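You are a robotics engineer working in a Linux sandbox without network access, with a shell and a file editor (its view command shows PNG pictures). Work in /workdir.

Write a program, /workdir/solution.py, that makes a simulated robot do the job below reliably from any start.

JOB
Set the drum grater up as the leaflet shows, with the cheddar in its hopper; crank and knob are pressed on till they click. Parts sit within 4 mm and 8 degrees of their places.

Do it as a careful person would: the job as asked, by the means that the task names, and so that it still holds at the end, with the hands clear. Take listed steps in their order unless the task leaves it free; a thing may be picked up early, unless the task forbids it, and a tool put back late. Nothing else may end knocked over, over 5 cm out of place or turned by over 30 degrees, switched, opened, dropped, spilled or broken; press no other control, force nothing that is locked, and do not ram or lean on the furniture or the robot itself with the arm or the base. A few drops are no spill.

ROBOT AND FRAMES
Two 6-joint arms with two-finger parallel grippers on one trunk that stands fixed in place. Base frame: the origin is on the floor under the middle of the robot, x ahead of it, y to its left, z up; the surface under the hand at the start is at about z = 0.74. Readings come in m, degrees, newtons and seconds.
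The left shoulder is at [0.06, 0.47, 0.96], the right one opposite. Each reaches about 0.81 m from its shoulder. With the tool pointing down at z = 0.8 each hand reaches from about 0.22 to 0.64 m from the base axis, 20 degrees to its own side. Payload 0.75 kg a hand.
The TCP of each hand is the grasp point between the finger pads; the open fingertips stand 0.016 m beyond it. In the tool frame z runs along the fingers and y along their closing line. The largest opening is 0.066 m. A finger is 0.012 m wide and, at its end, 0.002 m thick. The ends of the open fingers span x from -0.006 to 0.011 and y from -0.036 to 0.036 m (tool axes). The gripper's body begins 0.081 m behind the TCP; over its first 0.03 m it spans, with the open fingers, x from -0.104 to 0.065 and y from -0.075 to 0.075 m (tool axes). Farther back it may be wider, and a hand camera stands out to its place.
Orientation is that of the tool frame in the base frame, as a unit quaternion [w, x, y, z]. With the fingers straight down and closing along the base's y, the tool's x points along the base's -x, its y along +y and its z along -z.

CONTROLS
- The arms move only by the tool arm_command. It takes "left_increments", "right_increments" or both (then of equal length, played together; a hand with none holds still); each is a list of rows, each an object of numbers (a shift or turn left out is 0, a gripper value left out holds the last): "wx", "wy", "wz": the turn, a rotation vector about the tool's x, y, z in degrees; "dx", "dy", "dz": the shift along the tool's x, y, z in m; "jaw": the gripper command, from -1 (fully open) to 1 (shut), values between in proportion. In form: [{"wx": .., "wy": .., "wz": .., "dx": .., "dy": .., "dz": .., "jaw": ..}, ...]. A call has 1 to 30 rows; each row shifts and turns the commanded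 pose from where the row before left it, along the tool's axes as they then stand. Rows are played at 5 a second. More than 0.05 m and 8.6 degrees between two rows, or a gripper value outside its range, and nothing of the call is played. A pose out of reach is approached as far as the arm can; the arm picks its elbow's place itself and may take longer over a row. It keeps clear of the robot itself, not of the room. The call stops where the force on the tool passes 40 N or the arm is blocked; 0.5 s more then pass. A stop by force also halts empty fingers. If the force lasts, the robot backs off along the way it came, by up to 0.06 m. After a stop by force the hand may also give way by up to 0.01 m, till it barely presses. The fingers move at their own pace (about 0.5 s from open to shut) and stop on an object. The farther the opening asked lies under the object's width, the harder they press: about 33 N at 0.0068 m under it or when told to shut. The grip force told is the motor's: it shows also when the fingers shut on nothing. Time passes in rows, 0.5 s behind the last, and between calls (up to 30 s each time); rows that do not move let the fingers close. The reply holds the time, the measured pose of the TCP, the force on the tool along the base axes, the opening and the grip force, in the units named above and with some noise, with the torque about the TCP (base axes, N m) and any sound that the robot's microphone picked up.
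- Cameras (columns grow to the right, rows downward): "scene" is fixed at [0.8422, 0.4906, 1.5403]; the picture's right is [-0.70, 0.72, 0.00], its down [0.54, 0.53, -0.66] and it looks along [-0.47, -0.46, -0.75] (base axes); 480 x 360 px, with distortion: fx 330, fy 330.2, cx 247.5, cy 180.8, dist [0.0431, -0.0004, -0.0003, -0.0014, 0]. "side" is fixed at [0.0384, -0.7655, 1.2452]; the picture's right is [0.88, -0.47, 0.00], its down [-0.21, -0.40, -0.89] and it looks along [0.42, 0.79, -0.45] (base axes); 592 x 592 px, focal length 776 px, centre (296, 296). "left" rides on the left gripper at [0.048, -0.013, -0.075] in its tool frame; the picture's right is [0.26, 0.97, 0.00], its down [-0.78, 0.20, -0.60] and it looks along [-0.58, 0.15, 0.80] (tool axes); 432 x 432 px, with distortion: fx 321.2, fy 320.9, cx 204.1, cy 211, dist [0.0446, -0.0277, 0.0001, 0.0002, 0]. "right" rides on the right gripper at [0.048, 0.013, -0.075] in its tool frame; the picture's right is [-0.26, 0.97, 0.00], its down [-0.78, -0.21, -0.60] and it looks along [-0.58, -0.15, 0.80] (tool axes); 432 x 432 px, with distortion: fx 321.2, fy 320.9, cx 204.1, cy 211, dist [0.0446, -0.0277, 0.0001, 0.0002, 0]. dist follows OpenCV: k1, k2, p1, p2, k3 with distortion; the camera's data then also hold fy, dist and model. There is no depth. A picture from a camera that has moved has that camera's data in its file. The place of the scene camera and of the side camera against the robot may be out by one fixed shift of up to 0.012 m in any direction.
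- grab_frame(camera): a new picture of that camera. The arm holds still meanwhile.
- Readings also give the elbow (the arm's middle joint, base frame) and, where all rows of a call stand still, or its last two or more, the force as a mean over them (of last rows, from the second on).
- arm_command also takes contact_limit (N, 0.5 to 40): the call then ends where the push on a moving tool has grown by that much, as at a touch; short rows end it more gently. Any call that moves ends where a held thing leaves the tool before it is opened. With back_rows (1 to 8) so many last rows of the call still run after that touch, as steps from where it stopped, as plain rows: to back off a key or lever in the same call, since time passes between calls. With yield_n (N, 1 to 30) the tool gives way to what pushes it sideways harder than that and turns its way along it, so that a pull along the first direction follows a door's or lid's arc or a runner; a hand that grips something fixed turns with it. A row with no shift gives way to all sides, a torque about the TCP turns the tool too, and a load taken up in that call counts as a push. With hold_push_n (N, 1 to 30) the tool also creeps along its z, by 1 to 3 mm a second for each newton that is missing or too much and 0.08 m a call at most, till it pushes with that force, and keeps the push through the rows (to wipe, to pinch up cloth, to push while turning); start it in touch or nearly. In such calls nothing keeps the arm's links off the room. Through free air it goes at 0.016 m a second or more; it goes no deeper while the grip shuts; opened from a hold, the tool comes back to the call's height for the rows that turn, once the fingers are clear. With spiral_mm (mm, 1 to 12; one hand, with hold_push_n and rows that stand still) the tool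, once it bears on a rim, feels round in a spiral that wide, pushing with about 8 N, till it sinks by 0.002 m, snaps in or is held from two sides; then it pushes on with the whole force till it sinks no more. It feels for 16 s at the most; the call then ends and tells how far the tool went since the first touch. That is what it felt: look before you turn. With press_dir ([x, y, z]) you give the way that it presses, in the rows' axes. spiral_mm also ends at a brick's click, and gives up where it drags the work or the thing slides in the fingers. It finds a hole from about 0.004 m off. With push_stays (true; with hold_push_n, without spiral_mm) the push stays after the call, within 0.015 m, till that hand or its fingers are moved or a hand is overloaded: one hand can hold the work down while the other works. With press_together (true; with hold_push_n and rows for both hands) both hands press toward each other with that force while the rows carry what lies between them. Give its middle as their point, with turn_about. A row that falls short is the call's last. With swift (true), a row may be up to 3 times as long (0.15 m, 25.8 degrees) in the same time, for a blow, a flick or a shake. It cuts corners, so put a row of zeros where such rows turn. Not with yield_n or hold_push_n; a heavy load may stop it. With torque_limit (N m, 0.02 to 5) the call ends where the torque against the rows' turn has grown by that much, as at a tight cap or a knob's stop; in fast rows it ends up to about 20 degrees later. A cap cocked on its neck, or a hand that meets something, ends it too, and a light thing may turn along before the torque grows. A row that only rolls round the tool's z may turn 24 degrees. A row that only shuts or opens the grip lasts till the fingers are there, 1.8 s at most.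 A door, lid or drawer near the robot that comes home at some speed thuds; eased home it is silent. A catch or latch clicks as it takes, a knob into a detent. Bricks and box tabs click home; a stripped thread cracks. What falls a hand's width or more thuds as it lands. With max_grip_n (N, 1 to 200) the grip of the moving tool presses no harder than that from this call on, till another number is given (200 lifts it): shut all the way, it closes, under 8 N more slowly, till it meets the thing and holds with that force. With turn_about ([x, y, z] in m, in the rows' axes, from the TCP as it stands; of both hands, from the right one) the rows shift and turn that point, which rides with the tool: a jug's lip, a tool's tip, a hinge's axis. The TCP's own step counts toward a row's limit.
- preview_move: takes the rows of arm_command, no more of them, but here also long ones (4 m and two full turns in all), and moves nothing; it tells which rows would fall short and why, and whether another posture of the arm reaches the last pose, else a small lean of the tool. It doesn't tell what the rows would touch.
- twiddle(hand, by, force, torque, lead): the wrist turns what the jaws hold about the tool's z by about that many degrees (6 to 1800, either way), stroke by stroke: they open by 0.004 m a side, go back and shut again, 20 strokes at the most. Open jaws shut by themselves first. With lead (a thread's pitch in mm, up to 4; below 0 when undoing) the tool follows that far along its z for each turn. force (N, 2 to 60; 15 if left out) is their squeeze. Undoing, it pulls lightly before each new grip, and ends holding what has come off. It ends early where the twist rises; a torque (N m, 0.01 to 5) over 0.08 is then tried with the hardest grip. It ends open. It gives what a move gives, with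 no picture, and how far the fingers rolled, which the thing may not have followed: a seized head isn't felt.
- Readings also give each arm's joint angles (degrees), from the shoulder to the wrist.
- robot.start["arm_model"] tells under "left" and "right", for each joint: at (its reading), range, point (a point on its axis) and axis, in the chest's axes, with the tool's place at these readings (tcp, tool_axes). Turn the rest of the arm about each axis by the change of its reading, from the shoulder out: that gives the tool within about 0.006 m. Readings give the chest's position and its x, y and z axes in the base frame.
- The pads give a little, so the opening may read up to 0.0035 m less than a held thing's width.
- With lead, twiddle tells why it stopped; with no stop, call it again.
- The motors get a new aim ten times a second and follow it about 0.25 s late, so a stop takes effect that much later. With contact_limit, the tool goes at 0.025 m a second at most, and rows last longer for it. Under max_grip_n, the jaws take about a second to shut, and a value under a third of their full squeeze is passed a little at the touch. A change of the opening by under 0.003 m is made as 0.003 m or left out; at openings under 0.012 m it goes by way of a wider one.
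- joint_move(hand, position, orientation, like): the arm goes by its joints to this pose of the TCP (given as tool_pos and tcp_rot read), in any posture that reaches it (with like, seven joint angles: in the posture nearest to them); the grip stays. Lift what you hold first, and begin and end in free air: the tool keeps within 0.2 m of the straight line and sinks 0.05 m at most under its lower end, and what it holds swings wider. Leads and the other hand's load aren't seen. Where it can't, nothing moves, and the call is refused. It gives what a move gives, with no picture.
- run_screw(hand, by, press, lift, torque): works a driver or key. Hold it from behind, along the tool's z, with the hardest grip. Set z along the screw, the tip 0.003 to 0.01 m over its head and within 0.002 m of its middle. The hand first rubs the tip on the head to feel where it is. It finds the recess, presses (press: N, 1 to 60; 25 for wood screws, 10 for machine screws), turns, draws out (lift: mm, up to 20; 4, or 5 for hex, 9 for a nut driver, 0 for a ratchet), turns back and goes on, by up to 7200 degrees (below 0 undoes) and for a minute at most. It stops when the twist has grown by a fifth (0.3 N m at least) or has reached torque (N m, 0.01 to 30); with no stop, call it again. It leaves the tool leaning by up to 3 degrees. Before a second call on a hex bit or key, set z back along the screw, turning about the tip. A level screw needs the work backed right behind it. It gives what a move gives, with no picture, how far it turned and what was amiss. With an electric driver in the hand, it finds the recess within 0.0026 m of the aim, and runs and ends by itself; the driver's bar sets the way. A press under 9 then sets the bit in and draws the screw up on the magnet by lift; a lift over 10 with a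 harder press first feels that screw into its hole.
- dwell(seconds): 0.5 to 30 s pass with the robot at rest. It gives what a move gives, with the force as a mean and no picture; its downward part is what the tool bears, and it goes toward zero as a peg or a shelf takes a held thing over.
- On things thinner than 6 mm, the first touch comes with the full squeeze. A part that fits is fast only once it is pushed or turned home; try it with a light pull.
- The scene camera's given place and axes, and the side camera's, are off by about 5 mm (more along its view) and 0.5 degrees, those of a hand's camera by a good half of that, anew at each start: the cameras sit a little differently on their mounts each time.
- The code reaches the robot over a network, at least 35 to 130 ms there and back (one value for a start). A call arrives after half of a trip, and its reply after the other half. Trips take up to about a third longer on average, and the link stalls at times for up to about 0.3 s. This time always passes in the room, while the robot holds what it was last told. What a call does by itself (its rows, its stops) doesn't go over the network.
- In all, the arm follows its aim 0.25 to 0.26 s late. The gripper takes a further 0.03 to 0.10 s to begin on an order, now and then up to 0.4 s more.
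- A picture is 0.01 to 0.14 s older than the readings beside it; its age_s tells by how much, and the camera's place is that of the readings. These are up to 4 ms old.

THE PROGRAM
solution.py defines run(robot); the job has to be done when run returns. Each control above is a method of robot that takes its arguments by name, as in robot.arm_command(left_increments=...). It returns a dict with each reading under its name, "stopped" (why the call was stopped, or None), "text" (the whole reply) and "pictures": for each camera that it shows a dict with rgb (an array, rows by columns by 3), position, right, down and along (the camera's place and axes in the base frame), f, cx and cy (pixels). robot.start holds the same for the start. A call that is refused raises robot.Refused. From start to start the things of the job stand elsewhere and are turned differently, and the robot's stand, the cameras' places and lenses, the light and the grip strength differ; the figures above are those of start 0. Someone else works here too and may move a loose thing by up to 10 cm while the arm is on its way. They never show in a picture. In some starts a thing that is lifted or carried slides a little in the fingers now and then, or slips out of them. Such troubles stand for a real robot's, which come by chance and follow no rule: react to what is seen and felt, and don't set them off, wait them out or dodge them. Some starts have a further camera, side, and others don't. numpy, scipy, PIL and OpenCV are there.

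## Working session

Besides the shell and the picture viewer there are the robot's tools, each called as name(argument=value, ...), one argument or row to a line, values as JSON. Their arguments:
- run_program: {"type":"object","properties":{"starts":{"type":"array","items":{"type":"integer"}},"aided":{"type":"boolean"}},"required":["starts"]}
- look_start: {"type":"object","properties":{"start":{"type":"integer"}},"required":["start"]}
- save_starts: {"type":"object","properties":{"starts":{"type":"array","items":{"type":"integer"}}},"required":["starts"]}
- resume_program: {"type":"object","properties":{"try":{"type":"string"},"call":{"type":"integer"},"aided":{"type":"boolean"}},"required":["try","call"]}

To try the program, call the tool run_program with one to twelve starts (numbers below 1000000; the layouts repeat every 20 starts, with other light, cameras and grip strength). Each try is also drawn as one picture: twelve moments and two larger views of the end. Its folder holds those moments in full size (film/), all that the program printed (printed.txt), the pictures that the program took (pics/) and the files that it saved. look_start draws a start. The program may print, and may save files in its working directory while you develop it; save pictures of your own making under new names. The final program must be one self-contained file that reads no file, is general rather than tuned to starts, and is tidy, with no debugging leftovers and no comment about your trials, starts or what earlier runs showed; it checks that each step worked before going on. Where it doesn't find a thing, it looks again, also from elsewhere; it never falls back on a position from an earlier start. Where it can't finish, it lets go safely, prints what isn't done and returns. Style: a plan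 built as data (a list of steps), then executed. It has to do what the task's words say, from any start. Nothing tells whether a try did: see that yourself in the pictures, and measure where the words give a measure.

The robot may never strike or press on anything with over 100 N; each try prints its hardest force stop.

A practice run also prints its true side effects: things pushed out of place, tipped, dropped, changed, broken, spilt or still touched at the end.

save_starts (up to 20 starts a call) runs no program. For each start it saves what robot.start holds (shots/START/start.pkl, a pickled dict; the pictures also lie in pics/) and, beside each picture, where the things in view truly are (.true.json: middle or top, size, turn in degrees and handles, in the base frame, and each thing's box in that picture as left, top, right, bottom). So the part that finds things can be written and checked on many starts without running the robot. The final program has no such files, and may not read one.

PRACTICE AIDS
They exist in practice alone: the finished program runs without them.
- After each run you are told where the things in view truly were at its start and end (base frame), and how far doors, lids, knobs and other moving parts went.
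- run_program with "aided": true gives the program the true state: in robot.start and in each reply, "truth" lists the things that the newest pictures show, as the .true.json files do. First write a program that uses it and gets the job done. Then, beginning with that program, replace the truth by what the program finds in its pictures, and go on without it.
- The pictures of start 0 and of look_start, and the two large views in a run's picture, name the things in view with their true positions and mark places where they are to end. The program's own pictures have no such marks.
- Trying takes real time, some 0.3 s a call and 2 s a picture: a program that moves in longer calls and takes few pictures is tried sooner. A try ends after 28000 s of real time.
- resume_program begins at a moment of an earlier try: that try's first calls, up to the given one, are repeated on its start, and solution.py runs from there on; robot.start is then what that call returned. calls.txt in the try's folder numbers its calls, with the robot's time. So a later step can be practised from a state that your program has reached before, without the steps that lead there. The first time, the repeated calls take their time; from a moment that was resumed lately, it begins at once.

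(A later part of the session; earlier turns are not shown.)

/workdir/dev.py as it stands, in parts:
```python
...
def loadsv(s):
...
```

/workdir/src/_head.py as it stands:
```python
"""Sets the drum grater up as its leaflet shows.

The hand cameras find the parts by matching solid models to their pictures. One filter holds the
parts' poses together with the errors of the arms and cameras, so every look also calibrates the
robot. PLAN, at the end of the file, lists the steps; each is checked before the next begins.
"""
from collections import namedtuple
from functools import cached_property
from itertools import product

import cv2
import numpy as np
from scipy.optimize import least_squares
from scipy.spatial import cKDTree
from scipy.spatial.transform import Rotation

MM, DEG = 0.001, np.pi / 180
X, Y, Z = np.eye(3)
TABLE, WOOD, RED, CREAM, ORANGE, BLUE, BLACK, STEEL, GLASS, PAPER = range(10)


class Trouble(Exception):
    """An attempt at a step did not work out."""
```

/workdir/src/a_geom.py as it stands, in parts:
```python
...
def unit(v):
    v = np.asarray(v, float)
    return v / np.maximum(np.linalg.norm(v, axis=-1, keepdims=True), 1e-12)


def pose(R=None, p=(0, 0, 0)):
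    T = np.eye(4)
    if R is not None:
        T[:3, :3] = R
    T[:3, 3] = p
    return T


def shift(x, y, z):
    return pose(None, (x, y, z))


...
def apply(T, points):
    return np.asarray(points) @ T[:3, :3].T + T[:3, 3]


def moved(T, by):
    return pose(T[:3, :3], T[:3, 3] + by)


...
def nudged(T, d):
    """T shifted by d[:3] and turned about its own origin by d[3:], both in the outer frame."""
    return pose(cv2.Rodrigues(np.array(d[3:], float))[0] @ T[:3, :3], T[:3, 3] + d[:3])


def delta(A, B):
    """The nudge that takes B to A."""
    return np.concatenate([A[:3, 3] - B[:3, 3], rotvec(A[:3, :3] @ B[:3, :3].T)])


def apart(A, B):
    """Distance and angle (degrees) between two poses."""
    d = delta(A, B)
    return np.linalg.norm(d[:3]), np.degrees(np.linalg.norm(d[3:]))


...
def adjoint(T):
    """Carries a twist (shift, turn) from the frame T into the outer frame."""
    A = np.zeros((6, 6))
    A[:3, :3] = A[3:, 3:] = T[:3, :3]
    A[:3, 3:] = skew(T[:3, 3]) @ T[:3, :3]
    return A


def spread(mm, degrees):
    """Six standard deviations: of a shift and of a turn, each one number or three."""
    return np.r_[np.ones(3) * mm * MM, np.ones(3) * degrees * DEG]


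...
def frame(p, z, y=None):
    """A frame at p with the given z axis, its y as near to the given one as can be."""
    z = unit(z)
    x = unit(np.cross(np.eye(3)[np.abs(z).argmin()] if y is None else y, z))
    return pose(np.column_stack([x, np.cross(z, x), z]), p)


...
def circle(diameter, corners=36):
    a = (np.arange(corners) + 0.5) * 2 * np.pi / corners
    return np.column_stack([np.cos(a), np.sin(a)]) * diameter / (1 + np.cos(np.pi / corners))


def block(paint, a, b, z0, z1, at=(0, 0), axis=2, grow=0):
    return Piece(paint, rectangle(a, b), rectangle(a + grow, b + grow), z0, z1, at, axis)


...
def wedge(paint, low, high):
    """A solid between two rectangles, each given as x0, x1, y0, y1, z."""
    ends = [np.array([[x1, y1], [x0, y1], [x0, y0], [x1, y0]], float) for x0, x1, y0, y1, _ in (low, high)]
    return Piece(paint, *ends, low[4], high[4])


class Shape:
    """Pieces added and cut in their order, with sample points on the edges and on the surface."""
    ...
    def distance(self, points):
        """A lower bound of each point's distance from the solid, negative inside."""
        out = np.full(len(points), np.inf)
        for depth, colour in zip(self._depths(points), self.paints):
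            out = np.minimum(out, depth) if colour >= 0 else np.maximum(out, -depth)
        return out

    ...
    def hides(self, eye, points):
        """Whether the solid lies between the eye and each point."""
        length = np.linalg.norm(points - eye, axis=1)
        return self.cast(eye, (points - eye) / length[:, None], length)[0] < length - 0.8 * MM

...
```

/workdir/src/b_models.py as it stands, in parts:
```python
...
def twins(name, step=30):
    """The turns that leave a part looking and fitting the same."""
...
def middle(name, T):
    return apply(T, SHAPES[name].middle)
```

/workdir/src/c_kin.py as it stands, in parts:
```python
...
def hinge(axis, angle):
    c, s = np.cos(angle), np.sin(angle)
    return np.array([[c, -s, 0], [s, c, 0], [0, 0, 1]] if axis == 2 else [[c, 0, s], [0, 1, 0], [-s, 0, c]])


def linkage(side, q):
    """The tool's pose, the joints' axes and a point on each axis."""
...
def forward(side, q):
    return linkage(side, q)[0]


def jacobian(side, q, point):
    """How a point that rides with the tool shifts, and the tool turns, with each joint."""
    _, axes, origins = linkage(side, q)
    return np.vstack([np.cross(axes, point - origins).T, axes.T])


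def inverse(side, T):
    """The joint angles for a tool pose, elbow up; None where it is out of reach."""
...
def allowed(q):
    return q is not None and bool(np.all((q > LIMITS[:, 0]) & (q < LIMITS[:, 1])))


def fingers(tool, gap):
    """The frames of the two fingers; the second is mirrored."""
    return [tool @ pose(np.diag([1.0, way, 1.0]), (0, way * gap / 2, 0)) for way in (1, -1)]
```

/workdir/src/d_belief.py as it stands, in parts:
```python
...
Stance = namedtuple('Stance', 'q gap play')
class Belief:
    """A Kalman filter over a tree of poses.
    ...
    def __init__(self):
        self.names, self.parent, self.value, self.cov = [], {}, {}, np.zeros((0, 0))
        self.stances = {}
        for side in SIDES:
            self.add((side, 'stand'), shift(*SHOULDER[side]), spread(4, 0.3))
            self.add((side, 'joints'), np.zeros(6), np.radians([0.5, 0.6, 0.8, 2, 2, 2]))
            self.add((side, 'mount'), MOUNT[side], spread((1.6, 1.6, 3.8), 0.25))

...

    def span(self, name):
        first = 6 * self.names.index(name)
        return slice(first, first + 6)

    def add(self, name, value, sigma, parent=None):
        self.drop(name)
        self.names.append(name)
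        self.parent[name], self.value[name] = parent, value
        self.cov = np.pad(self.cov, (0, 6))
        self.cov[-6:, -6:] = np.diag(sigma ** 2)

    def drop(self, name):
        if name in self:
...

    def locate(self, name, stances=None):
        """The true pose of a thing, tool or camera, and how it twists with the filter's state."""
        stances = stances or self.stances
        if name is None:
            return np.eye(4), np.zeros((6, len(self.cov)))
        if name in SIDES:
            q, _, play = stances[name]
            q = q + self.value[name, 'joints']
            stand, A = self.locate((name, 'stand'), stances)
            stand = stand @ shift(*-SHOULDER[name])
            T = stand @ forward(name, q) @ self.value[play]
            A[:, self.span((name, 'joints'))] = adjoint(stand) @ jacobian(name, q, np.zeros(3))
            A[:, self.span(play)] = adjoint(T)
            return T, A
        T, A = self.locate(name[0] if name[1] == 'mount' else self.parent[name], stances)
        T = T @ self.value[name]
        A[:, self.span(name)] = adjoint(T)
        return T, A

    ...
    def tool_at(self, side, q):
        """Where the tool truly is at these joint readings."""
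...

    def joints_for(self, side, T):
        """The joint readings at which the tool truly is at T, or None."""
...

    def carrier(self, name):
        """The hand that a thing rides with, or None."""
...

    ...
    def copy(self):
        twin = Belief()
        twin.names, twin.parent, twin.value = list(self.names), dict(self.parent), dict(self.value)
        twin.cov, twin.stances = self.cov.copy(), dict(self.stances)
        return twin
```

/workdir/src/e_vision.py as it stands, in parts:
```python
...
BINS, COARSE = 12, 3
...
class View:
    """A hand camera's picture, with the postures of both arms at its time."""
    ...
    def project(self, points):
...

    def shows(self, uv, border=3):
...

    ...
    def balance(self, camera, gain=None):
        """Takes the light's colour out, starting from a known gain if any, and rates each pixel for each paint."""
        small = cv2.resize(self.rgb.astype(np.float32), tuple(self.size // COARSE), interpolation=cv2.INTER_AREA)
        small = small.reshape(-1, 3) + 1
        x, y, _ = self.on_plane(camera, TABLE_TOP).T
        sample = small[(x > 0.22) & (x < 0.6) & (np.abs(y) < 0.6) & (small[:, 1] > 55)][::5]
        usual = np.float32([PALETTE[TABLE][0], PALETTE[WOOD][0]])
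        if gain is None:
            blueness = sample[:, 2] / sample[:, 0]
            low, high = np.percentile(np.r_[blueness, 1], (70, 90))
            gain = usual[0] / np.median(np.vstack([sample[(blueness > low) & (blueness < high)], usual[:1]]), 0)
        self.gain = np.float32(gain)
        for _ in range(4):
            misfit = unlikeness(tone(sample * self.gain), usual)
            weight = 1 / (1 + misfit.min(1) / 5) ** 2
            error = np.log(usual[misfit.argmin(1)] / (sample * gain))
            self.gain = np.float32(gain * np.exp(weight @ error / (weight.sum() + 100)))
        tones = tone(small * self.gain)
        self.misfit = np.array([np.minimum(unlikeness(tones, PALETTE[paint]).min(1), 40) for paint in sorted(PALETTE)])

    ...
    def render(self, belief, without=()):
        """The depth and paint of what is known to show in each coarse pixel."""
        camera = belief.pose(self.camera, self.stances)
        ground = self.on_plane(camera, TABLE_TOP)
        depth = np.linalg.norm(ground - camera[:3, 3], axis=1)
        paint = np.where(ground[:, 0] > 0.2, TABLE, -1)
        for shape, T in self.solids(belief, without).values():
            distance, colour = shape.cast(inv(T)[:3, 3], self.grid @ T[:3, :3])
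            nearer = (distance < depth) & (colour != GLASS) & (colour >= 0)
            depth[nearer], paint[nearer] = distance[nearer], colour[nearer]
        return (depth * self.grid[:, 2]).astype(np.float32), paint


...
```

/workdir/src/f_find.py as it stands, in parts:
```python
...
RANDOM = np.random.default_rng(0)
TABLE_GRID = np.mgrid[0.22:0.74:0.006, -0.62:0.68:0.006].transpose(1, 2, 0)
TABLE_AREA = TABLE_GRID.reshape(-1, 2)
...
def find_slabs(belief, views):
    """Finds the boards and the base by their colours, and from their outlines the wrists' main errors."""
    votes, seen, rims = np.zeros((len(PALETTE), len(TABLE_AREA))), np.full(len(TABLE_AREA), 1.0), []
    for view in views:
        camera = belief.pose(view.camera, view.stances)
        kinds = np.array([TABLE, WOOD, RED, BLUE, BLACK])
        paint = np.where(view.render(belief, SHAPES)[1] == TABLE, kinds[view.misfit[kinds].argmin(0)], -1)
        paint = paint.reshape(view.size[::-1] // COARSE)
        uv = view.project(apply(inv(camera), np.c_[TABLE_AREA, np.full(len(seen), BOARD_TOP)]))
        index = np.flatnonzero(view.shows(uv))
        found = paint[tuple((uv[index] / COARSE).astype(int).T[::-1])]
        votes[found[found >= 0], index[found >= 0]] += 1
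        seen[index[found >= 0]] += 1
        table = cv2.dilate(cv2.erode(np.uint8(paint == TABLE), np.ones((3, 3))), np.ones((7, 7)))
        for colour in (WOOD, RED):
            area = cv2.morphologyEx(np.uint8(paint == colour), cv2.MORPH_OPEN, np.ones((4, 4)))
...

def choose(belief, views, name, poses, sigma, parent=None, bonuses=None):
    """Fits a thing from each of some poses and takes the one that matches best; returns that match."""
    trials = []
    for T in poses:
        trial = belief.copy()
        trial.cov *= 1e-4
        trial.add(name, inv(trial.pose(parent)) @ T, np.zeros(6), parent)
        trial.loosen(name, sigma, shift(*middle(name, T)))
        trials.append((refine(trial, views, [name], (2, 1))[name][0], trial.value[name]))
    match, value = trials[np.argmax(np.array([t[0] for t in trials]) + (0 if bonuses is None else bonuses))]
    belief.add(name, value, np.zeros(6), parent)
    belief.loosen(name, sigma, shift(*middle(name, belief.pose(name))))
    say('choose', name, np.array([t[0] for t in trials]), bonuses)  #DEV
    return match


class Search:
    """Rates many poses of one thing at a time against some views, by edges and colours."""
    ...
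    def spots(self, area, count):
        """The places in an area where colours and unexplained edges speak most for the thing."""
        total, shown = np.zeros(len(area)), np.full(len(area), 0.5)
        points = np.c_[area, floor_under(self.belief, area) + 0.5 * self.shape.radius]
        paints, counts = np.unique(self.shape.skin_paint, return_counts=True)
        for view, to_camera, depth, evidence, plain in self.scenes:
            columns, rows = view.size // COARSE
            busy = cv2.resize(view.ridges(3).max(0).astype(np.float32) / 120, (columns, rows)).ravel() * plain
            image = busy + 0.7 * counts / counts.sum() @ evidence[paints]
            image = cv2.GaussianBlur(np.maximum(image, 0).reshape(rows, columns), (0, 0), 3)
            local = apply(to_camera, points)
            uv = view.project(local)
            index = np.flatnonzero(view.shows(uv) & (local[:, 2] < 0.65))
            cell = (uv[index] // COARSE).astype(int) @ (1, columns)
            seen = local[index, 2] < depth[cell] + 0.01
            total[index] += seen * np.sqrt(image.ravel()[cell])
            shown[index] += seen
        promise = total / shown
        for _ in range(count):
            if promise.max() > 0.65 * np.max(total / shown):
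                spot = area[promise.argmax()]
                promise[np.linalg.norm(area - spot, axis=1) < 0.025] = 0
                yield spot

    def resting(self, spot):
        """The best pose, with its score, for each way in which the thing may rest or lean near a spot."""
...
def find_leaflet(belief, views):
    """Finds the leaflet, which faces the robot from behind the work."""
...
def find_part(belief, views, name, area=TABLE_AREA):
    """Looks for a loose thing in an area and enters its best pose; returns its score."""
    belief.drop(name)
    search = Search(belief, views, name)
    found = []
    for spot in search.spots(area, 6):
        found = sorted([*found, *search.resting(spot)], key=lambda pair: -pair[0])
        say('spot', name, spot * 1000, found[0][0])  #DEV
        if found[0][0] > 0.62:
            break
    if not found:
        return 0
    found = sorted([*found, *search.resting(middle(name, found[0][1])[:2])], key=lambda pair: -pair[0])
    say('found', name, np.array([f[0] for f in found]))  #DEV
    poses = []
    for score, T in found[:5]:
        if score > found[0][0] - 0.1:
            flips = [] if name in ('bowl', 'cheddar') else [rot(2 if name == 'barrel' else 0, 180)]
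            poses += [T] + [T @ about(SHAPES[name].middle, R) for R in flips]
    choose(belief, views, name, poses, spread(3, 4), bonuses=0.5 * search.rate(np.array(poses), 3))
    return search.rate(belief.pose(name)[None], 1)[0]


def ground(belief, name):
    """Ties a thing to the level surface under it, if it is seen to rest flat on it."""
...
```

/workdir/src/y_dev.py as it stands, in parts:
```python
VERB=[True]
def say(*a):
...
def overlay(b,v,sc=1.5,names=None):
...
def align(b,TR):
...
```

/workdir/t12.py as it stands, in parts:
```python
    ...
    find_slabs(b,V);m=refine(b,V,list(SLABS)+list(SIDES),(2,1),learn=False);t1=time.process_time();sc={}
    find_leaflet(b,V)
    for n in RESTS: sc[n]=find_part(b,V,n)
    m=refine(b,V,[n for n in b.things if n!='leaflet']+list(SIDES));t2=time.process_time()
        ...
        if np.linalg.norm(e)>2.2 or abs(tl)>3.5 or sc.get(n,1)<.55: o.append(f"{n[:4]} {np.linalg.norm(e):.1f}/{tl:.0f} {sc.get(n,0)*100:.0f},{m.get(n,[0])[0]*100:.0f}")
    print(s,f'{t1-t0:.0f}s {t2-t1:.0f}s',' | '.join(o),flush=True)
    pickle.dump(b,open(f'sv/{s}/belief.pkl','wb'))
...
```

```bash
cd /workdir && sed -i 's/^        promise = total \/ shown$/&\n        self.promise = promise.copy()  #DEV/' src/f_find.py && cat > t13.py <<'E'
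from dev import *
o=[]
for s,n in((1,'pusher'),(3,'pusher'),(8,'pusher'),(11,'pusher'),(15,'pusher')):
    _,V,TR=loadsv(s);b=pickle.load(open(f'sv/{s}/belief.pkl','rb'));W=inv(align(b,TR));r=[]
    for m in('pusher','post','hopper','knob'): b.drop(m)
    S=Search(b,V,n);c=apply(W,TR[n]['centre'])[:2];p=list(S.spots(TABLE_AREA,6))
    print(s,n,np.linalg.norm(p-c,axis=1)*1000,np.array([f[0] for f in S.resting(c)]))
    im=cv2.applyColorMap(cv2.resize(np.uint8(np.clip(S.promise.reshape(TABLE_GRID.shape[:2])*280,0,255)),None,fx=3,fy=3),cv2.COLORMAP_JET)
    cv2.circle(im,tuple(((c-TABLE_AREA[0])/.002).astype(int)[::-1].tolist()),14,(255,255,255));o.append(im[::-1,::-1])
b,V,TR=loadsv(14);r=[]
for v in V[:5]:
    k=np.array([TABLE,WOOD,RED,BLUE,BLACK]);p=k[v.misfit[k].argmin(0)];col=np.array([[255,255,255],[0,140,255],[0,0,255],0*X,0*X,[255,0,0],[0,0,0]],np.uint8)
    r.append(np.vstack([cv2.resize(v.rgb[:,:,::-1],(216,216))[::-1,::-1],cv2.resize(col[p].reshape(144,144,3),(216,216))[::-1,::-1]]));print(v.gain)
o.append(cv2.resize(np.hstack(r),o[0].shape[1::-1]))
cv2.imwrite('v/a.png',np.vstack([np.hstack(o[:3]),np.hstack(o[3:])]))
E
python3 t13.py
```

```text
1 pusher [367.53 392.32 343.57 414.75 316.66 294.69] [0.65 0.64 0.26 0.26]
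3 pusher [477.43 453.59 393.71 368.78 419.31 356.81] [0.74 0.71 0.2  0.35]
8 pusher [484.11 461.49 498.42 135.22 435.65 426.86] [0.29 0.6  0.69 0.64]
11 pusher [517.03 537.55 497.48 470.61 168.42 149.85] [0.45 0.48 0.71 0.7 ]
15 pusher [395.43 369.96 424.4  445.37 341.75 321.39] [0.77 0.69 0.19 0.28]
[0.9  0.91 0.85]
[1.07 1.08 1.04]
[0.99 1.   0.96]
[1.08 1.09 1.05]
[1.   1.01 0.97]
```

View /workdir/v/a.png

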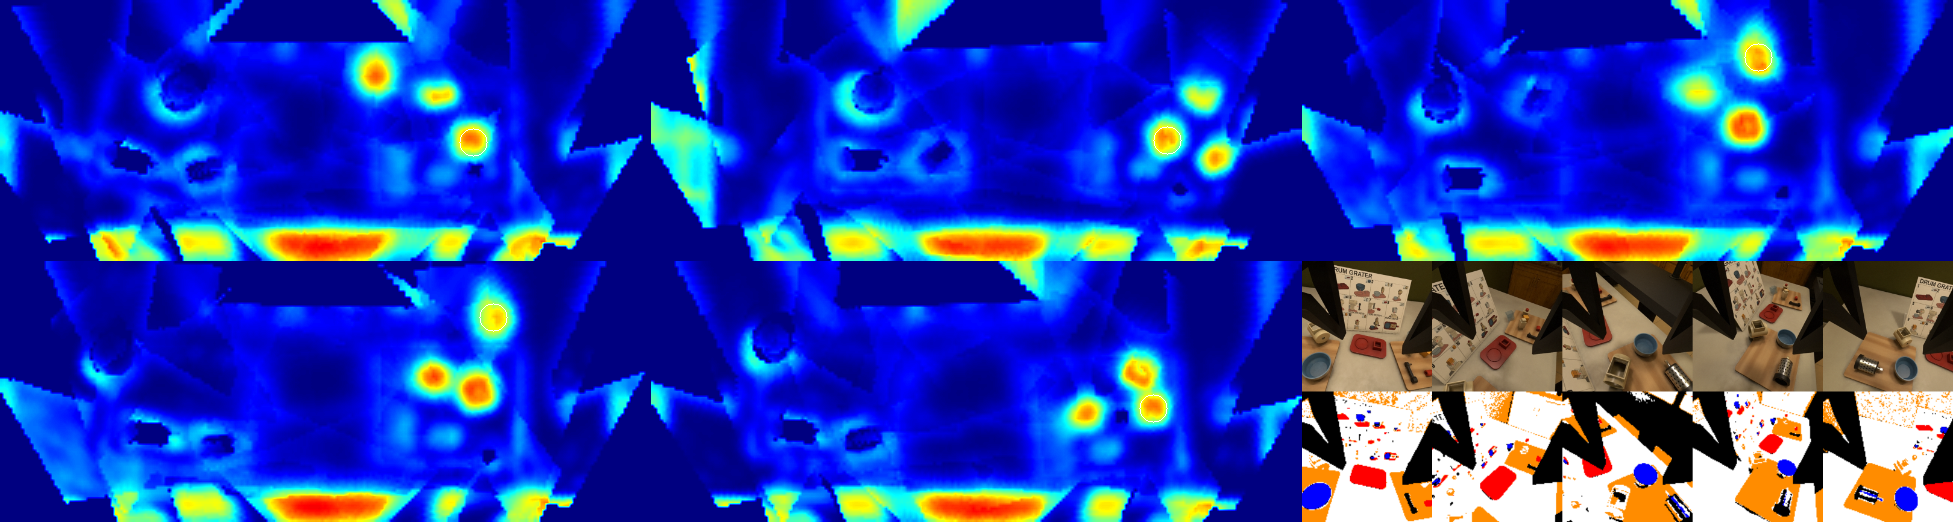

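```bash
cd /workdir && cat > t13.py <<'E'
from dev import *
o=[]
G=np.mgrid[0.95:0.05:-0.003,0.9:-0.9:-0.003].transpose(1,2,0);A=G.reshape(-1,2)
for s,z in((3,.74),(10,.74),(4,.74),(8,.74),(8,.80),(8,.83)):
    _,V,TR=loadsv(s);b=pickle.load(open(f'sv/{s}/belief.pkl','rb'));L=[]
    for v in V:
        P=apply(inv(b.pose(v.camera,v.stances)),np.c_[A,np.full(len(A),z)]);uv=v.project(P);ok=v.shows(uv)&(P[:,2]>.1);d,_=v.render(b);i=np.clip(uv,0,431).astype(int)
        ok&=d[i[:,1]//3*144+i[:,0]//3]>P[:,2]-.06;L.append(np.where(ok[:,None],v.rgb[i[:,1],i[:,0]]*v.gain,np.nan))
    im=np.uint8(255*np.clip(np.nan_to_num(np.nanmean(L,0))/200,0,1)**.6).reshape(*G.shape[:2],3)[:,:,::-1].copy()
    for x in(.1,.2,.3,.8):im[int((.95-x)/.003),::4]=(255,255,0)
    for y in(-.6,0,.6):im[::4,int((.9-y)/.003)]=(255,255,0)
    o.append(im)
cv2.imwrite('v/a.png',np.vstack([np.hstack(o[:3]),np.hstack(o[3:])]))
E
python3 t13.py 2>/dev/null
```

```text
(no output)
```

View /workdir/v/a.png

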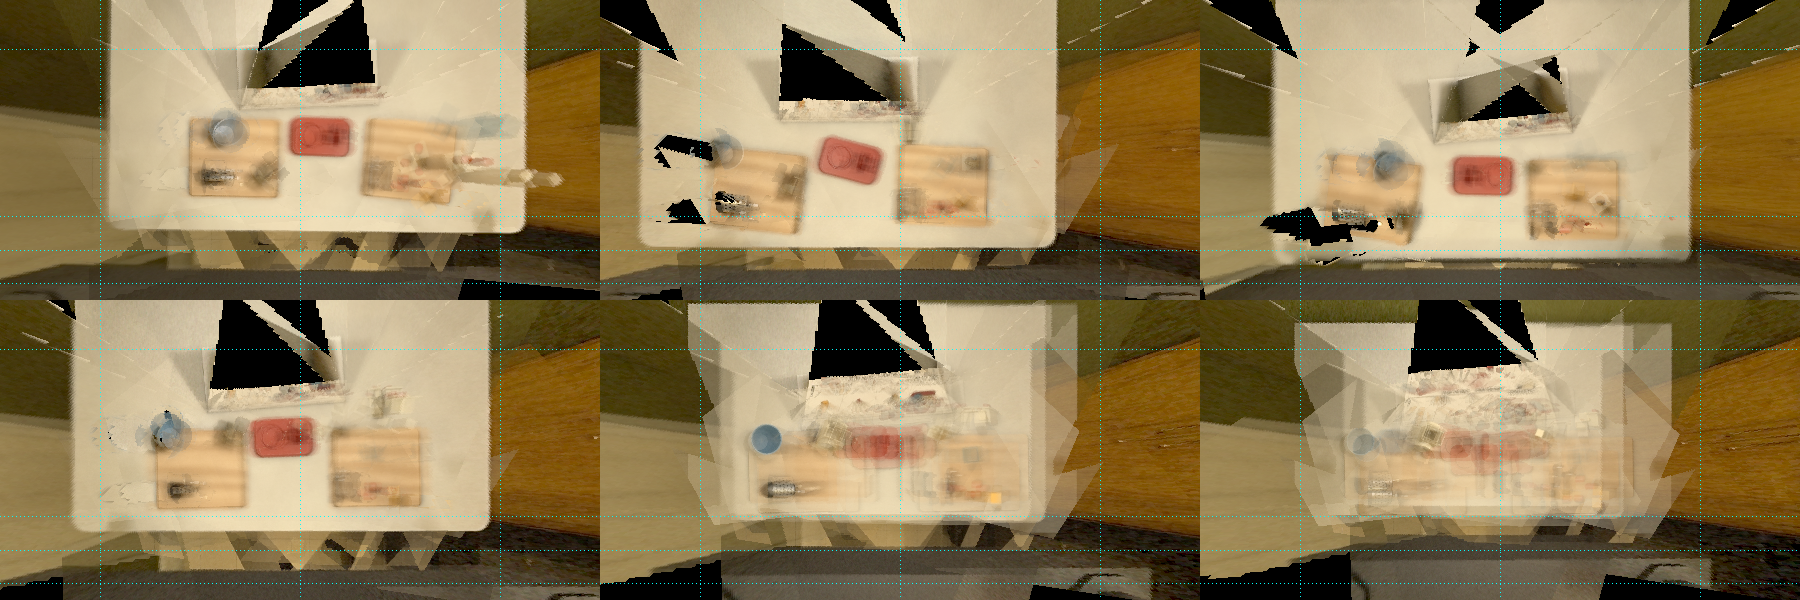

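```bash
cd /workdir && python3 - <<'E'
s=open('src/e_vision.py').read()
s=s.replace("paint = np.where(ground[:, 0] > 0.2, TABLE, -1)","paint = np.where(belief.over_table(ground), TABLE, -1)").replace("(x > 0.22) & (x < 0.6) & (np.abs(y) < 0.6)","(x > 0.26) & (x < 0.6) & (np.abs(y) < 0.55)")
open('src/e_vision.py','w').write(s)
s=open('src/d_belief.py').read()
s=s.replace("        self.stances = {}\n","        self.stances, self.table = {}, np.array([[0.14, -0.9], [0.95, 0.9]])\n")
s=s.replace("    def span(self","""    def over_table(self, points, margin=0.0):
        return np.all((points[..., :2] > self.table[0] + margin) & (points[..., :2] < self.table[1] - margin), -1)

    def span(self""").replace("twin.cov, twin.stances = self.cov.copy(), dict(self.stances)","twin.cov, twin.stances, twin.table = self.cov.copy(), dict(self.stances), self.table")
open('src/d_belief.py','w').write(s)
s=open('src/f_find.py').read()
s=s.replace("np.mgrid[0.22:0.74:0.006, -0.62:0.68:0.006]","np.mgrid[0.14:0.76:0.006, -0.8:0.86:0.006]")
s=s.replace('''        paint = np.where(view.render(belief, SHAPES)[1] == TABLE, kinds[view.misfit[kinds].argmin(0)], -1)
        paint = paint.reshape(view.size[::-1] // COARSE)''','''        depth, paint = view.render(belief, SHAPES)
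        likeliest = np.where(view.misfit[kinds].min(0) < 12, kinds[view.misfit[kinds].argmin(0)], BLACK)
        paint = np.where((paint == TABLE) & (depth < 0.8), likeliest, -1).reshape(view.size[::-1] // COARSE)''')
s=s.replace('''def choose(belief''','''def find_table(belief, views):
    """Narrows the table's outline to where its colour shows."""
    votes, points = np.zeros(len(TABLE_AREA)), np.c_[TABLE_AREA, np.full(len(TABLE_AREA), TABLE_TOP)]
    for view in views:
        uv = view.project(apply(inv(belief.pose(view.camera, view.stances)), points))
        index = np.flatnonzero(view.shows(uv))
        cell = (uv[index] // COARSE).astype(int) @ (1, view.size[0] // COARSE)
        bright = view.rgb[uv[index, 1].astype(int), uv[index, 0].astype(int), 2] * view.gain[2] > 65
        votes[index] += (view.render(belief)[1][cell] == TABLE) * ((bright & (view.misfit[TABLE, cell] < 8)) - 0.5)
    votes = votes.reshape(TABLE_GRID.shape[:2])
    near = votes[:, 70:-70].sum(1).cumsum().argmin()
    across = votes[near:].sum(0).cumsum()
    belief.table = np.array([TABLE_GRID[near, across.argmin()] + 0.012, (0.9, TABLE_GRID[0, across.argmax(), 1] - 0.012)])


def choose(belief''')
s=s.replace("search.spots(area, 6)","search.spots(area[belief.over_table(area, 0.01)], 6)")
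open('src/f_find.py','w').write(s)
s=open('t12.py').read().replace("find_leaflet(b,V)\n","find_leaflet(b,V);find_table(b,V)\n").replace("{t2-t1:.0f}s',","{t2-t1:.0f}s',b.table.ravel()[[0,1,3]],");open('t12.py','w').write(s)
E
(python3 t12.py 0 1 2 3 4 5 6 7 8 9 > v/o1.txt 2>&1 &  python3 t12.py 10 11 12 13 14 15 16 17 18 19 > v/o2.txt 2>&1; wait); cat v/o1.txt v/o2.txt
```

```text
0 5s 34s [ 0.21 -0.61  0.6 ] knob 0.4/-3 53,67 | hopp 1.4/1 54,49
1 5s 33s [ 0.27 -0.55  0.67] hopp 1.8/1 54,52
2 5s 26s [ 0.22 -0.6   0.62] knob 0.4/4 64,76
3 5s 28s [ 0.27 -0.66  0.56] drum 2.2/0 66,76 | knob 0.5/-0 55,68 | hopp 1.7/1 46,49
4 5s 31s [ 0.19 -0.55  0.66] 
5 5s 31s [ 0.26 -0.55  0.66] 
6 5s 24s [ 0.18 -0.55  0.66] bowl 2.3/1 88,76
7 5s 38s [ 0.21 -0.45  0.77] hopp 1.0/1 53,50
8 5s 39s [ 0.27 -0.55  0.66] 
9 5s 30s [ 0.21 -0.66  0.56] 
10 5s 34s [ 0.22 -0.46  0.77] hopp 0.6/1 54,52
11 5s 34s [ 0.27 -0.55  0.66] 
12 5s 32s [ 0.22 -0.61  0.61] post 178.1/34 38,48 | hopp 1.2/3 49,53
13 5s 34s [ 0.22 -0.51  0.71] hopp 1.1/1 53,53
14 5s 31s [ 0.22 -0.5   0.72] 
15 5s 26s [ 0.27 -0.56  0.66] 
16 5s 33s [ 0.21 -0.5   0.72] hopp 0.8/1 54,52
17 5s 32s [ 0.27 -0.55  0.66] hopp 1.7/1 53,49
18 5s 35s [ 0.22 -0.49  0.72] hopp 0.7/1 49,52
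19 5s 31s [ 0.22 -0.51  0.71] 
```

```bash
cd /workdir
cat > src/g_rig.py <<'E'
# ---------------------------------------------------------------- moving and looking

OPEN = 0.066


def lead(side, q, heading):
    """How far the command has to run ahead of joints that head one way, against weight and friction."""
    tool, axes, origins = linkage(side, q)
    weight = -np.cross(axes, origins[3] + 0.1 * tool[:3, 2] - origins)[:, 2]
    sag = weight * np.array([0, 0.9, 0, 6, 6, 0])
    friction = np.array([0.2, 0.3, 0.3, 0.2, 0.2, 0.25]) + np.abs(weight) * np.array([0, 1.8, 0.8, 0, 0, 0])
    return np.radians(heading * friction - sag)


class Arm:
    """One arm's latest readings, and the joint angles that it was last told."""

    def __init__(self, side, reading):
        self.side = side
        self.read(reading)
        self.told, self.heading, self.gain = self.q, np.zeros(6), None

    def read(self, reading):
        """The joints read coarsely, so they are sharpened with the tool's pose."""
        q = np.radians(reading[self.side + '_joint angles'])[[0, 1, 3, 4, 5, 6]]
        tool = pose(Rotation.from_quat(np.roll(reading[self.side + '_tcp_rot'], -1)).as_matrix(),
                    reading[self.side + '_tool_pos'])
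        sigma = spread(0.2, 0.08)
        J = jacobian(self.side, q, tool[:3, 3]) / sigma[:, None]
        miss = delta(tool, forward(self.side, q)) / sigma
        self.q = q + np.linalg.solve(J.T @ J + np.eye(6) / (0.04 * DEG) ** 2, J.T @ miss)
        self.gap, self.squeeze = reading[self.side + '_finger_gap'], reading[self.side + '_grasp_force']
        self.force = np.array(reading[self.side + '_wrist_force'])

    def orders(self, path):
        """The commands that make the joints follow a path, starting from the last command."""
        here, orders = self.q, []
        rest = self.told - here - lead(self.side, here, self.heading)
        for q in path:
            self.heading = np.clip(self.heading + (q - here) / (0.1 * DEG), -1, 1)
            rest, here = rest * np.exp(-np.abs(q - here) / (8 * DEG)), q
            orders.append(q + lead(self.side, q, self.heading) + rest)
        return orders

    def rows(self, orders):
        rows = []
        for q in orders:
            q = np.clip(q, LIMITS[:, 0] - 3 * DEG, LIMITS[:, 1] + 3 * DEG)
            step = delta(inv(forward(self.side, self.told)) @ forward(self.side, q), np.eye(4))
            rows.append(dict(zip(('dx', 'dy', 'dz', 'wx', 'wy', 'wz'), (step / spread(1000, 1)).tolist())))
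            self.told = q
        return rows


def paced(side, waypoints, speed):
    """One posture for each row along straight lines in the joints, easing in and out."""
    fine = np.vstack([np.linspace(a, b, 12) for a, b in zip(waypoints, waypoints[1:])])
    tools = [forward(side, q) for q in fine]
    steps = [max(*(np.array(apart(A, B)) / (speed / 5, 40 * speed)), np.abs(a - b).max() / (50 * speed * DEG))
             for A, B, a, b in zip(tools, tools[1:], fine, fine[1:])]
    along = np.r_[0, np.cumsum(steps)]
    count = int(np.ceil(along[-1])) + (2 if along[-1] > 1 else 0)
    pace = np.minimum(1, 0.4 * np.minimum(np.arange(count) + 1, count - np.arange(count)))
    return [np.array([np.interp(s, along, column) for column in fine.T]) for s in pace.cumsum() / pace.sum() * along[-1]]


class Rig:
    """The robot, with what is believed of it and of the things before it."""

    def __init__(self, robot):
        self.robot, self.belief, self.plays, self.heard = robot, Belief(), 0, ''
        self.arms = {side: Arm(side, robot.start) for side in SIDES}
        self.anchors = {side: np.full(6, 9.0) for side in SIDES}
        self.note_stances()

    def note_stances(self):
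        for side, arm in self.arms.items():
            play = self.belief.stances[side].play if side in self.belief.stances else None
            if np.abs(arm.q - self.anchors[side]).max() > 3 * DEG:
                self.plays, self.anchors[side] = self.plays + 1, arm.q
                play = ('play', self.plays)
                self.belief.add(play, np.eye(4), spread(0.4, 0.12))
            self.belief.stances[side] = Stance(arm.q, arm.gap, play)
        for name in list(self.belief.names):
            if name[0] == 'play' and name[1] < self.plays - 14 and all(s.play != name for s in self.belief.stances.values()):
                self.belief.drop(name)

    def send(self, orders, gaps=None, rest=1, **options):
        """Plays each arm's commands and some rows of rest; raises Trouble where the robot stops."""
        count = max(len(qs) for qs in orders.values()) + rest
        rows = {side: (self.arms[side].rows(qs) + [dict(dx=0.0) for _ in range(count)])[:count]
                for side, qs in orders.items()}
        for side, gap in (gaps or {}).items():
            rows[side][0]['jaw'] = float(np.clip(1 - 2 * gap / OPEN, -1, 1))
        for first in range(0, count, 30):
            reply = self.robot.arm_command(**{side + '_increments': part[first:first + 30] for side, part in rows.items()},
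                                           **options)
            self.heard += reply['text']
            for arm in self.arms.values():
                arm.read(reply)
            self.note_stances()
            dev_sent(self, orders, first + 30 >= count, reply, options)  #DEV
            if reply['stopped']:
                for side in orders:
                    self.arms[side].told, self.arms[side].heading = self.arms[side].q, np.zeros(6)
                raise Trouble(f'the arm stopped: {reply["stopped"]}')

    def follow(self, side, waypoints, speed=0.15, gap=None, rest=1):
        arm = self.arms[side]
        self.send({side: arm.orders(paced(side, [arm.q, *waypoints], speed))}, None if gap is None else {side: gap}, rest)

    def slide(self, side, goal, speed=0.06, gap=None, rest=1):
        """Moves the tool along a straight line."""
        here = self.belief.pose(side)
        play = inv(here) @ self.belief.tool_at(side, self.arms[side].q)
        path = [self.belief.joints_for(side, nudged(here, delta(goal, here) * share) @ play) for share in (0.25, 0.5, 0.75, 1)]
        if any(q is None for q in path):
            raise Trouble('the way is out of reach')
        self.follow(side, path, speed, gap, rest)

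    def steer(self, side, goal, point, sigma, tries=6):
        """Corrects the tool till a point of it lies as at the goal, to within sigma; tells whether it does."""
        arm = self.arms[side]
        for attempt in range(tries + 1):
            here, there = self.belief.pose(side) @ point, goal @ point
            weigh = adjoint(pose(there[:3, :3].T)) / sigma[:, None]
            miss = weigh @ delta(there, here)
            say('   steer', miss * sigma / spread(1, 1))  #DEV
            if np.abs(miss).max() < 1 or attempt == tries:
                return np.abs(miss).max() < 1
            J = weigh @ jacobian(side, arm.q, here[:3, 3])

            def outcome(joints):
                """Every joint that moves adds its scatter, more so where it turns back."""
                step = np.zeros(6)
                step[joints] = np.linalg.lstsq(J[:, joints], miss, rcond=None)[0]
                scatter = joints * np.where(step * arm.heading > 0, 0.05, [0.1, 0.4, 0.2, 0.15, 0.1, 0.15]) * DEG
                return np.sum((miss - J @ step) ** 2) + np.sum((J * scatter) ** 2), step

            _, step = min((outcome(np.array(joints)) for joints in product((False, True), repeat=6) if any(joints)),
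                          key=lambda pair: pair[0])
            self.send({side: arm.orders([arm.q + step])})

    def grip(self, side, gap, force=200):
        self.send({side: []}, {side: gap}, rest=2, max_grip_n=force)

    def look(self, side):
        picture, arm = self.robot.grab_frame(camera=side)['pictures'][side], self.arms[side]
        camera = frame(picture['position'], picture['along'], picture['down'])
        q = inverse(side, camera @ inv(MOUNT[side]))
        dev_look(self, side, q)  #DEV
        view = View(side, picture, self.belief.stances)
        view.balance(camera, arm.gain)
        return view


E
cat > src/h_plan.py <<'E'
# ---------------------------------------------------------------- keeping clear

def body_cloud(shape):
    return np.vstack([shape.corners, shape.edge, shape.skin])


BODY = Shape(wedge(BLACK, (-32, 30, -75, 75, -125), (-32, 30, -75, 75, -81)),
             wedge(BLACK, (30, 66, -26, 26, -104), (40, 66, -26, 26, -66)),
             wedge(BLACK, (-104, -30, -23, 23, -158), (-104, -55, -23, 23, -102)),
             wedge(BLACK, (-34, 34, -32, 32, -225), (-34, 34, -32, 32, -125)), spacing=12)
JAW = Shape(wedge(BLACK, (-23, 21, 5.4, 26, -45), (-1.5, 8.4, 0, 2, 16.5)),
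            wedge(BLACK, (-30, 32, 2, 32, -81), (-24, 30, 4, 28, -43)), spacing=5)
BODY_CLOUD, JAW_CLOUD = body_cloud(BODY), np.vstack([body_cloud(JAW), FINGER.edge[FINGER.edge[:, 2] > 4 * MM]])
EASEL = Shape(wedge(PAPER, (-101, 100, -216, 216, 0), (51, 60, -216, 216, 268)), spacing=50)
STAND = Shape(wedge(BLACK, (-300, 150, -700, 700, 600), (-300, 150, -700, 700, 760)),
              wedge(BLACK, (-200, 90, -110, 110, 700), (-200, 90, -110, 110, 1500)),
              block(BLACK, 200, 220, 700, 1000, (60, 470)), block(BLACK, 200, 220, 700, 1000, (60, -470)), spacing=200)
TIP = np.array([3.45, 0, 14.5]) * MM
HOME = {side: np.radians([20, -25, 105, 0, 85, 0]) for side in SIDES}


class Room:
    """What one arm has to keep clear of."""

    def __init__(self, belief, side, without=(), other_arm=True):
        self.belief, self.side, self.limb = belief, side, None
        solids = [(STAND, np.eye(4))] + [(EASEL if name == 'leaflet' else SHAPES[name], belief.pose(name))
                                         for name in belief.things if name not in without and belief.carrier(name) != side]
        if other_arm:
            q, gap, _ = belief.stances[OTHER[side]]
            tool = belief.tool_at(OTHER[side], q)
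            solids += [(BODY, tool)] + [(JAW, T) for T in fingers(tool, gap)]
            self.limb = cKDTree(np.linspace(*linkage(OTHER[side], q)[2][2:4], 16))
        self.solids = [(shape, inv(T), apply(T, shape.middle)) for shape, T in solids]
        held = [apply(inv(belief.pose(side)) @ belief.pose(name), SHAPES[name].edge[::3])
                for name in belief.things if belief.carrier(name) == side and name not in without]
        self.load = np.vstack([np.zeros((0, 3))] + held)

    def distances(self, points, far=0.04):
        out = np.minimum(points[:, 2] - TABLE_TOP, far)
        for shape, to_solid, centre in self.solids:
            near = np.flatnonzero(((points - centre) ** 2).sum(1) < (shape.radius + far) ** 2)
            if len(near):
                out[near] = np.minimum(out[near], shape.distance(apply(to_solid, points[near])))
        if self.limb:
            out = np.minimum(out, self.limb.query(points, distance_upper_bound=0.1)[0] - 0.045)
        return out

    def margin(self, tool, gap):
        """The fingers' and the load's least distance from anything; the gripper's body has to keep further off."""
        jaws = np.vstack([apply(T, JAW_CLOUD) for T in fingers(tool, gap)] + [apply(tool, self.load)])
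        return min(self.distances(jaws).min(), self.distances(apply(tool, BODY_CLOUD)).min() - 6 * MM)

    def margin_at(self, q, gap):
        forearm = self.distances(np.linspace(*linkage(self.side, q)[2][2:4], 10), 0.09).min() - 0.05
        return min(forearm, self.margin(self.belief.tool_at(self.side, q), gap))

    def in_sight(self, eye, points):
        seen = np.ones(len(points), bool)
        for shape, to_solid, _ in self.solids:
            seen &= ~shape.hides(apply(to_solid, eye), apply(to_solid, points))
        return seen

    def route(self, start, goal, gap):
        """Joint waypoints from start to goal that keep well clear, as far as the two ends let them."""
        ends = [(self.belief.tool_at(self.side, q), self.margin_at(q, gap)) for q in (start, goal)]

        def free(q):
            tool = self.belief.tool_at(self.side, q)
            wanted = min(margin - MM + 0.2 * max(apart(tool, T)[0] - 0.01, 0) for T, margin in ends)
            return self.margin_at(q, gap) > min(wanted, 0.025)

        def passable(a, b):
            count = int(np.abs(a - b) @ (0.6, 0.6, 0.4, 0.2, 0.2, 0.1) / 0.02) + 2
            return all(free(a + (b - a) * share) for share in RANDOM.permutation(np.linspace(0, 1, count)))

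        def lifted(k, height, scatter):
            away = np.r_[RANDOM.normal(size=2) * scatter, height]
            return self.belief.joints_for(self.side, moved(ends[k][0], away - ends[k][0][:3, 2] * RANDOM.uniform(0, height)))

        def length(path):
            return sum(np.linalg.norm((a - b) * (2, 2, 1.5, 1, 1, 0.7)) for a, b in zip(path, path[1:]))

        paths = [[start, goal]]
        for height in np.repeat((0.03, 0.06, 0.1, 0.15, 0.22), 8):
            up, down = lifted(0, height, height / 3), lifted(1, height, height / 3)
            over = (start + goal) / 2 + RANDOM.normal(size=6) * height - (0, 3 * height, 0, 0, 0, 0)
            for between in ([up], [down], [over], [up, down], [up, over, down], [up, HOME[self.side], down]):
                if all(allowed(q) for q in between):
                    paths.append([start, *between, goal])
        for path in sorted(paths, key=length):
            if all(map(free, path[1:-1])) and all(passable(a, b) for a, b in zip(path, path[1:])):
                return path[1:]
        raise Trouble('no clear way was found')


def strain(q):
    """A cost that grows toward the stretched elbow, the straight wrist and the joints' limits."""
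    room = np.minimum(q - LIMITS[:, 0], LIMITS[:, 1] - q) / np.radians([20, 15, 35, 30, 25, 20])
    return np.sum(np.maximum(1 - room, 0) ** 2) + 0.08 * q[3] ** 2


def viewpoint(belief, side, points, distance, avoid=(), rise=45, prefer=None):
    """A posture from which a hand's camera sees some points well, from another side than those to avoid."""
    room, centre, options = Room(belief, side), points.mean(0), []
    here, gap, _ = belief.stances[side]
    aim = frame(MOUNT[side][:3, 3], MOUNT[side][:3, :3] @ (0, -0.25, 1), Y)
    for reach, height, bearing, roll in product((1, 1.3, 1.7), (12, 25, 40, 55, 70, 85), range(0, 360, 20), (-40, 0, 40)):
        way = hinge(2, bearing * DEG) @ hinge(1, -height * DEG) @ X
        eye = centre + way * distance * reach
        q = belief.joints_for(side, frame(eye, -way, np.cross(way, Z)) @ pose(hinge(2, roll * DEG)) @ inv(aim))
        if q is not None:
            cost = (strain(q) + (reach - 1) + ((height - rise) / 45) ** 2 + 0.2 * np.abs(q - here).max()
                    + sum(3 * max(way @ unit(other - centre) - 0.3, 0) ** 2 for other in avoid)
                    + (0 if prefer is None else 1.5 * (1 - way @ prefer)))
            options.append((cost, q, eye))
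    best = (np.inf, None)
    for cost, q, eye in sorted(options, key=lambda option: option[0]):
        if cost < best[0] and room.margin_at(q, gap if len(room.load) else OPEN) > 0.028:
            best = min(best, (cost + 4 * (1 - room.in_sight(eye, points).mean()), q), key=lambda pair: pair[0])
    if best[1] is None:
        raise Trouble('there is no place to look from')
    return best[1]


# ---------------------------------------------------------------- grips and seats

Pinch = namedtuple('Pinch', 'at axis width cost', defaults=(0,))
Grasp = namedtuple('Grasp', 'tool width cost')
Seat = namedtuple('Seat', 'on pose depth lead')

# Where the fingertips may close on a part (mm in its own frame), and along which line.
PINCHES = {
    'base': [Pinch((40, 0, 20), X, 40), Pinch((40, 0, 20), Y, 40)],
    'bowl': [Pinch((42.8, 0, 32), rot(1, 7) @ X, 3)],
    'post': [Pinch((0, 0, 47), X, 32)],
    'barrel': [Pinch((0, 0, 79), Y, 48), Pinch((0, 0, 86), X, 48, 0.8), Pinch((0, 0, 9), X, 38, 1),
               Pinch((0, 0, 9), Y, 38, 1)],
    'drum': [Pinch((0, 0, 5), X, 57), Pinch((0, 0, 40), X, 50, 0.3)],
    'crank': [Pinch((12, 0, 5), Z, 10), Pinch((-31, 0, 12.5), X, 24), Pinch((-31, 0, 7), Y, 24)],
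    'knob': [Pinch((0, 0, 18), X, 24)],
    'hopper': [Pinch((0, 0, 32), X, 46)],
    'cheddar': [Pinch((0, 0, 30), X, 32)],
    'pusher': [Pinch((0, 0, 51), X, 22), Pinch((0, 0, 27), X, 34)],
}

# Each part goes onto its seat along its own -z (the drum along +z), over a depth from the first touch;
# lead is the point of it that has to find the way in.
SEATS = {
    'bowl': Seat('base', shift(-0.038, 0, 0.012), 0.004, (0, 0, 0)),
    'post': Seat('base', shift(0.040, 0, 0.012), 0.022, (0, 0, 0)),
    'barrel': Seat('post', shift(0, 0, 0.062), 0.016, (0, 0, 0)),
    'drum': Seat('barrel', pose(rot(1, 90), (-0.049, 0, 0.050)), 0.068, (0, 0, 0.082)),
    'crank': Seat('drum', shift(0.031, 0, 0.094), 0.013, (-0.031, 0, 0)),
    'knob': Seat('crank', shift(0.031, 0, 0.010), 0.020, (0, 0, 0)),
    'hopper': Seat('barrel', shift(0, 0, 0.082), 0.010, (0, 0, 0)),
    'cheddar': Seat('hopper', shift(0, 0, -0.008), 0.060, (0, 0, 0)),
    'pusher': Seat('hopper', shift(0, 0, 0.034), 0.018, (0, 0, 0)),
}


def grasps(name):
    """Tool poses in the part's frame, from all round each line on which the fingers may close."""
    for pinch, twin, way in product(PINCHES[name], twins(name, 15), (1, -1)):
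        if way < 0 and len(twins(name)) > 1 and name != 'bowl':
            continue
        level = twin @ frame(np.array(pinch.at) * MM, np.cross(pinch.axis, X if pinch.axis[1] else Y), way * pinch.axis)
        for angle in range(0, 360, 10):
            yield Grasp(level @ pose(hinge(1, angle * DEG)) @ shift(*-TIP), pinch.width * MM, pinch.cost)


E
cat >> src/y_dev.py <<'E'
import pickle,time
np.set_printoptions(suppress=True,linewidth=200,precision=2)
NM={'grater base':'base','grater post':'post','grater barrel':'barrel','grating drum':'drum','grater hopper':'hopper','cheddar block':'cheddar','grater pusher':'pusher','small blue bowl':'bowl','grater crank':'crank','grater knob':'knob','grater leaflet':'leaflet'}
def tname(t): return NM.get(t['name']) or ('left board' if t['size'][2]>0.015 else 'right board')
DEV=dict(calls=0,truth={},t=0)
def dev_log(*a):
    with open('log.pk','ab') as f: pickle.dump(a,f)
def dev_sent(rig,orders,last,reply,options):
    DEV['t']=reply['time_s']
    if last:
        for h in orders: a=rig.arms[h];dev_log('sent',DEV['calls'],h,orders[h],a.told,a.heading,a.q,options,{k:v for k,v in reply.items() if k not in('pictures','truth')})
    extra=[l for l in reply['text'].split('\n') if l and not l.startswith(('left_','right_','time_s','chest','truth'))]
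    extra=[l for l in extra if not l.lower().startswith(('played','all rows'))]
    if reply['stopped'] or extra: say('  !!',DEV['calls'],reply['stopped'],' / '.join(extra)[:400])
def dev_look(rig,side,q): dev_log('look',DEV['calls'],side,q,rig.arms[side].q)
class Spy:
    def __init__(s,r): s.r=r;s.start=r.start;s.Refused=r.Refused
    def __getattr__(s,k):
        def f(**kw):
            o=getattr(s.r,k)(**kw);DEV['calls']+=1
            if k=='grab_frame' and o.get('truth'): DEV['truth'].update({tname(t):t for t in o['truth']})
            return o
        return f
def dev_views(b,views,tag,names=None):
    n=f"{DEV['calls']:03d}_{tag.replace(' ','')}";cv2.imwrite(n+'.jpg',np.hstack([overlay(b,v,1.5,names) for v in views]))
    pickle.dump((b.__dict__,[dict(side=v.side,rgb=v.rgb,f=v.focal[0],fy=v.focal[1],cx=v.centre[0],cy=v.centre[1],dist=v.lens,gain=v.gain,st={h:tuple(x) for h,x in v.stances.items()}) for v in views],DEV['truth']),open(n+'.pk','wb'))
def dev_err(b,names):
    TR=DEV['truth']
    if not TR: return ''
    W=DEV.get('W',np.eye(4))
    return ' '.join(f"{n}{((middle(n,W@b.pose(n))-TR[n]['centre'])*1000).round(1)} tilt {np.degrees(np.arccos(np.clip(b.pose(n)[2,2],-1,1))):.1f}/{TR[n]['tilt']}" for n in names if n in TR and n in b)
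import copyreg
copyreg.pickle(Stance,lambda s:(tuple,(tuple(s),)))
def dev_save(rig,tag):
    pickle.dump((DEV,tag,rig.belief.__dict__,{h:a.__dict__ for h,a in rig.arms.items()},{k:v for k,v in rig.__dict__.items() if k not in('robot','belief','arms','views')}),open(f"state_{DEV['calls']:03d}.pk",'wb'));say('== state',tag,'call',DEV['calls'],'t',DEV['t'],'cpu',round(time.process_time()))
def dev_load(rig):
    import os
    rig.robot=Spy(rig.robot)
    if rig.robot.start['time_s']<1: return 0
    d,tag,b,a,r=pickle.load(open(open('/workdir/resume.txt').read().strip(),'rb'));DEV.update(d);rig.belief.__dict__.update(b);rig.__dict__.update(r)
    rig.belief.stances={h:Stance(*s) for h,s in b['stances'].items()}
    for h in a: rig.arms[h].__dict__.update(a[h])
    return tag
E
python3 - <<'E'
s=open('/workdir/src/d_belief.py').read()
s=s.replace("self.value[play]\n","self.value.get(play, np.eye(4))\n").replace("            A[:, self.span(play)] = adjoint(T)\n","            if play in self:\n                A[:, self.span(play)] = adjoint(T)\n")
open('/workdir/src/d_belief.py','w').write(s)
E
cat > build.sh <<'E'
#!/bin/bash
# build.sh dev [extra files] | final
cd /workdir
if [ "$1" = final ]; then cat src/_head.py src/[a-x]_*.py src/z_*.py | grep -v '#DEV' > solution.py
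else shift; (echo "import os;os.environ['OPENBLAS_NUM_THREADS']='1'"; cat src/_head.py src/[a-z]_*.py "$@") > solution.py; fi
python3 -m py_compile solution.py
E
chmod +x build.sh; mkdir -p ex; cat > ex/e1.py <<'E'
def run(robot):
    rig=Rig(robot);dev_load(rig);b=rig.belief;rng=np.random.default_rng(1)
    rig.follow('left',[HOME['left']]);print(rig.heard[:1500])
    for h in('right','left'):
        k=0
        while k<12:
            p=np.array([rng.uniform(.3,.48),rng.uniform(-.05,.3)*-SIDES[h]*(k%2),rng.uniform(.93,1)]);az=np.degrees(np.arctan2(*(p-SHOULDER[h])[1::-1]))+rng.uniform(-50,50)
            T=pose(rot(2,az)@rot(1,180-rng.uniform(10,60))@rot(2,rng.uniform(-50,50)),p);q=b.joints_for(h,moved(T,[0,0,.04]))
            if q is None or b.joints_for(h,T) is None: continue
            k+=1;print(h,np.degrees(q));rig.follow(h,[q]);rig.slide(h,T);rig.look(h);rig.steer(h,T,shift(0,0,.04),spread(.5,1.5),5)
            T=moved(b.pose(h),[0,0,-.012]);rig.slide(h,T,.02);rig.steer(h,T,inv(pose(T[:3,:3])),spread(.5,1.5),0)
        rig.follow(h,[HOME[h]])
    print('.\n'*1500)
E
./build.sh dev ex/e1.py
```

```text
(no output)
```

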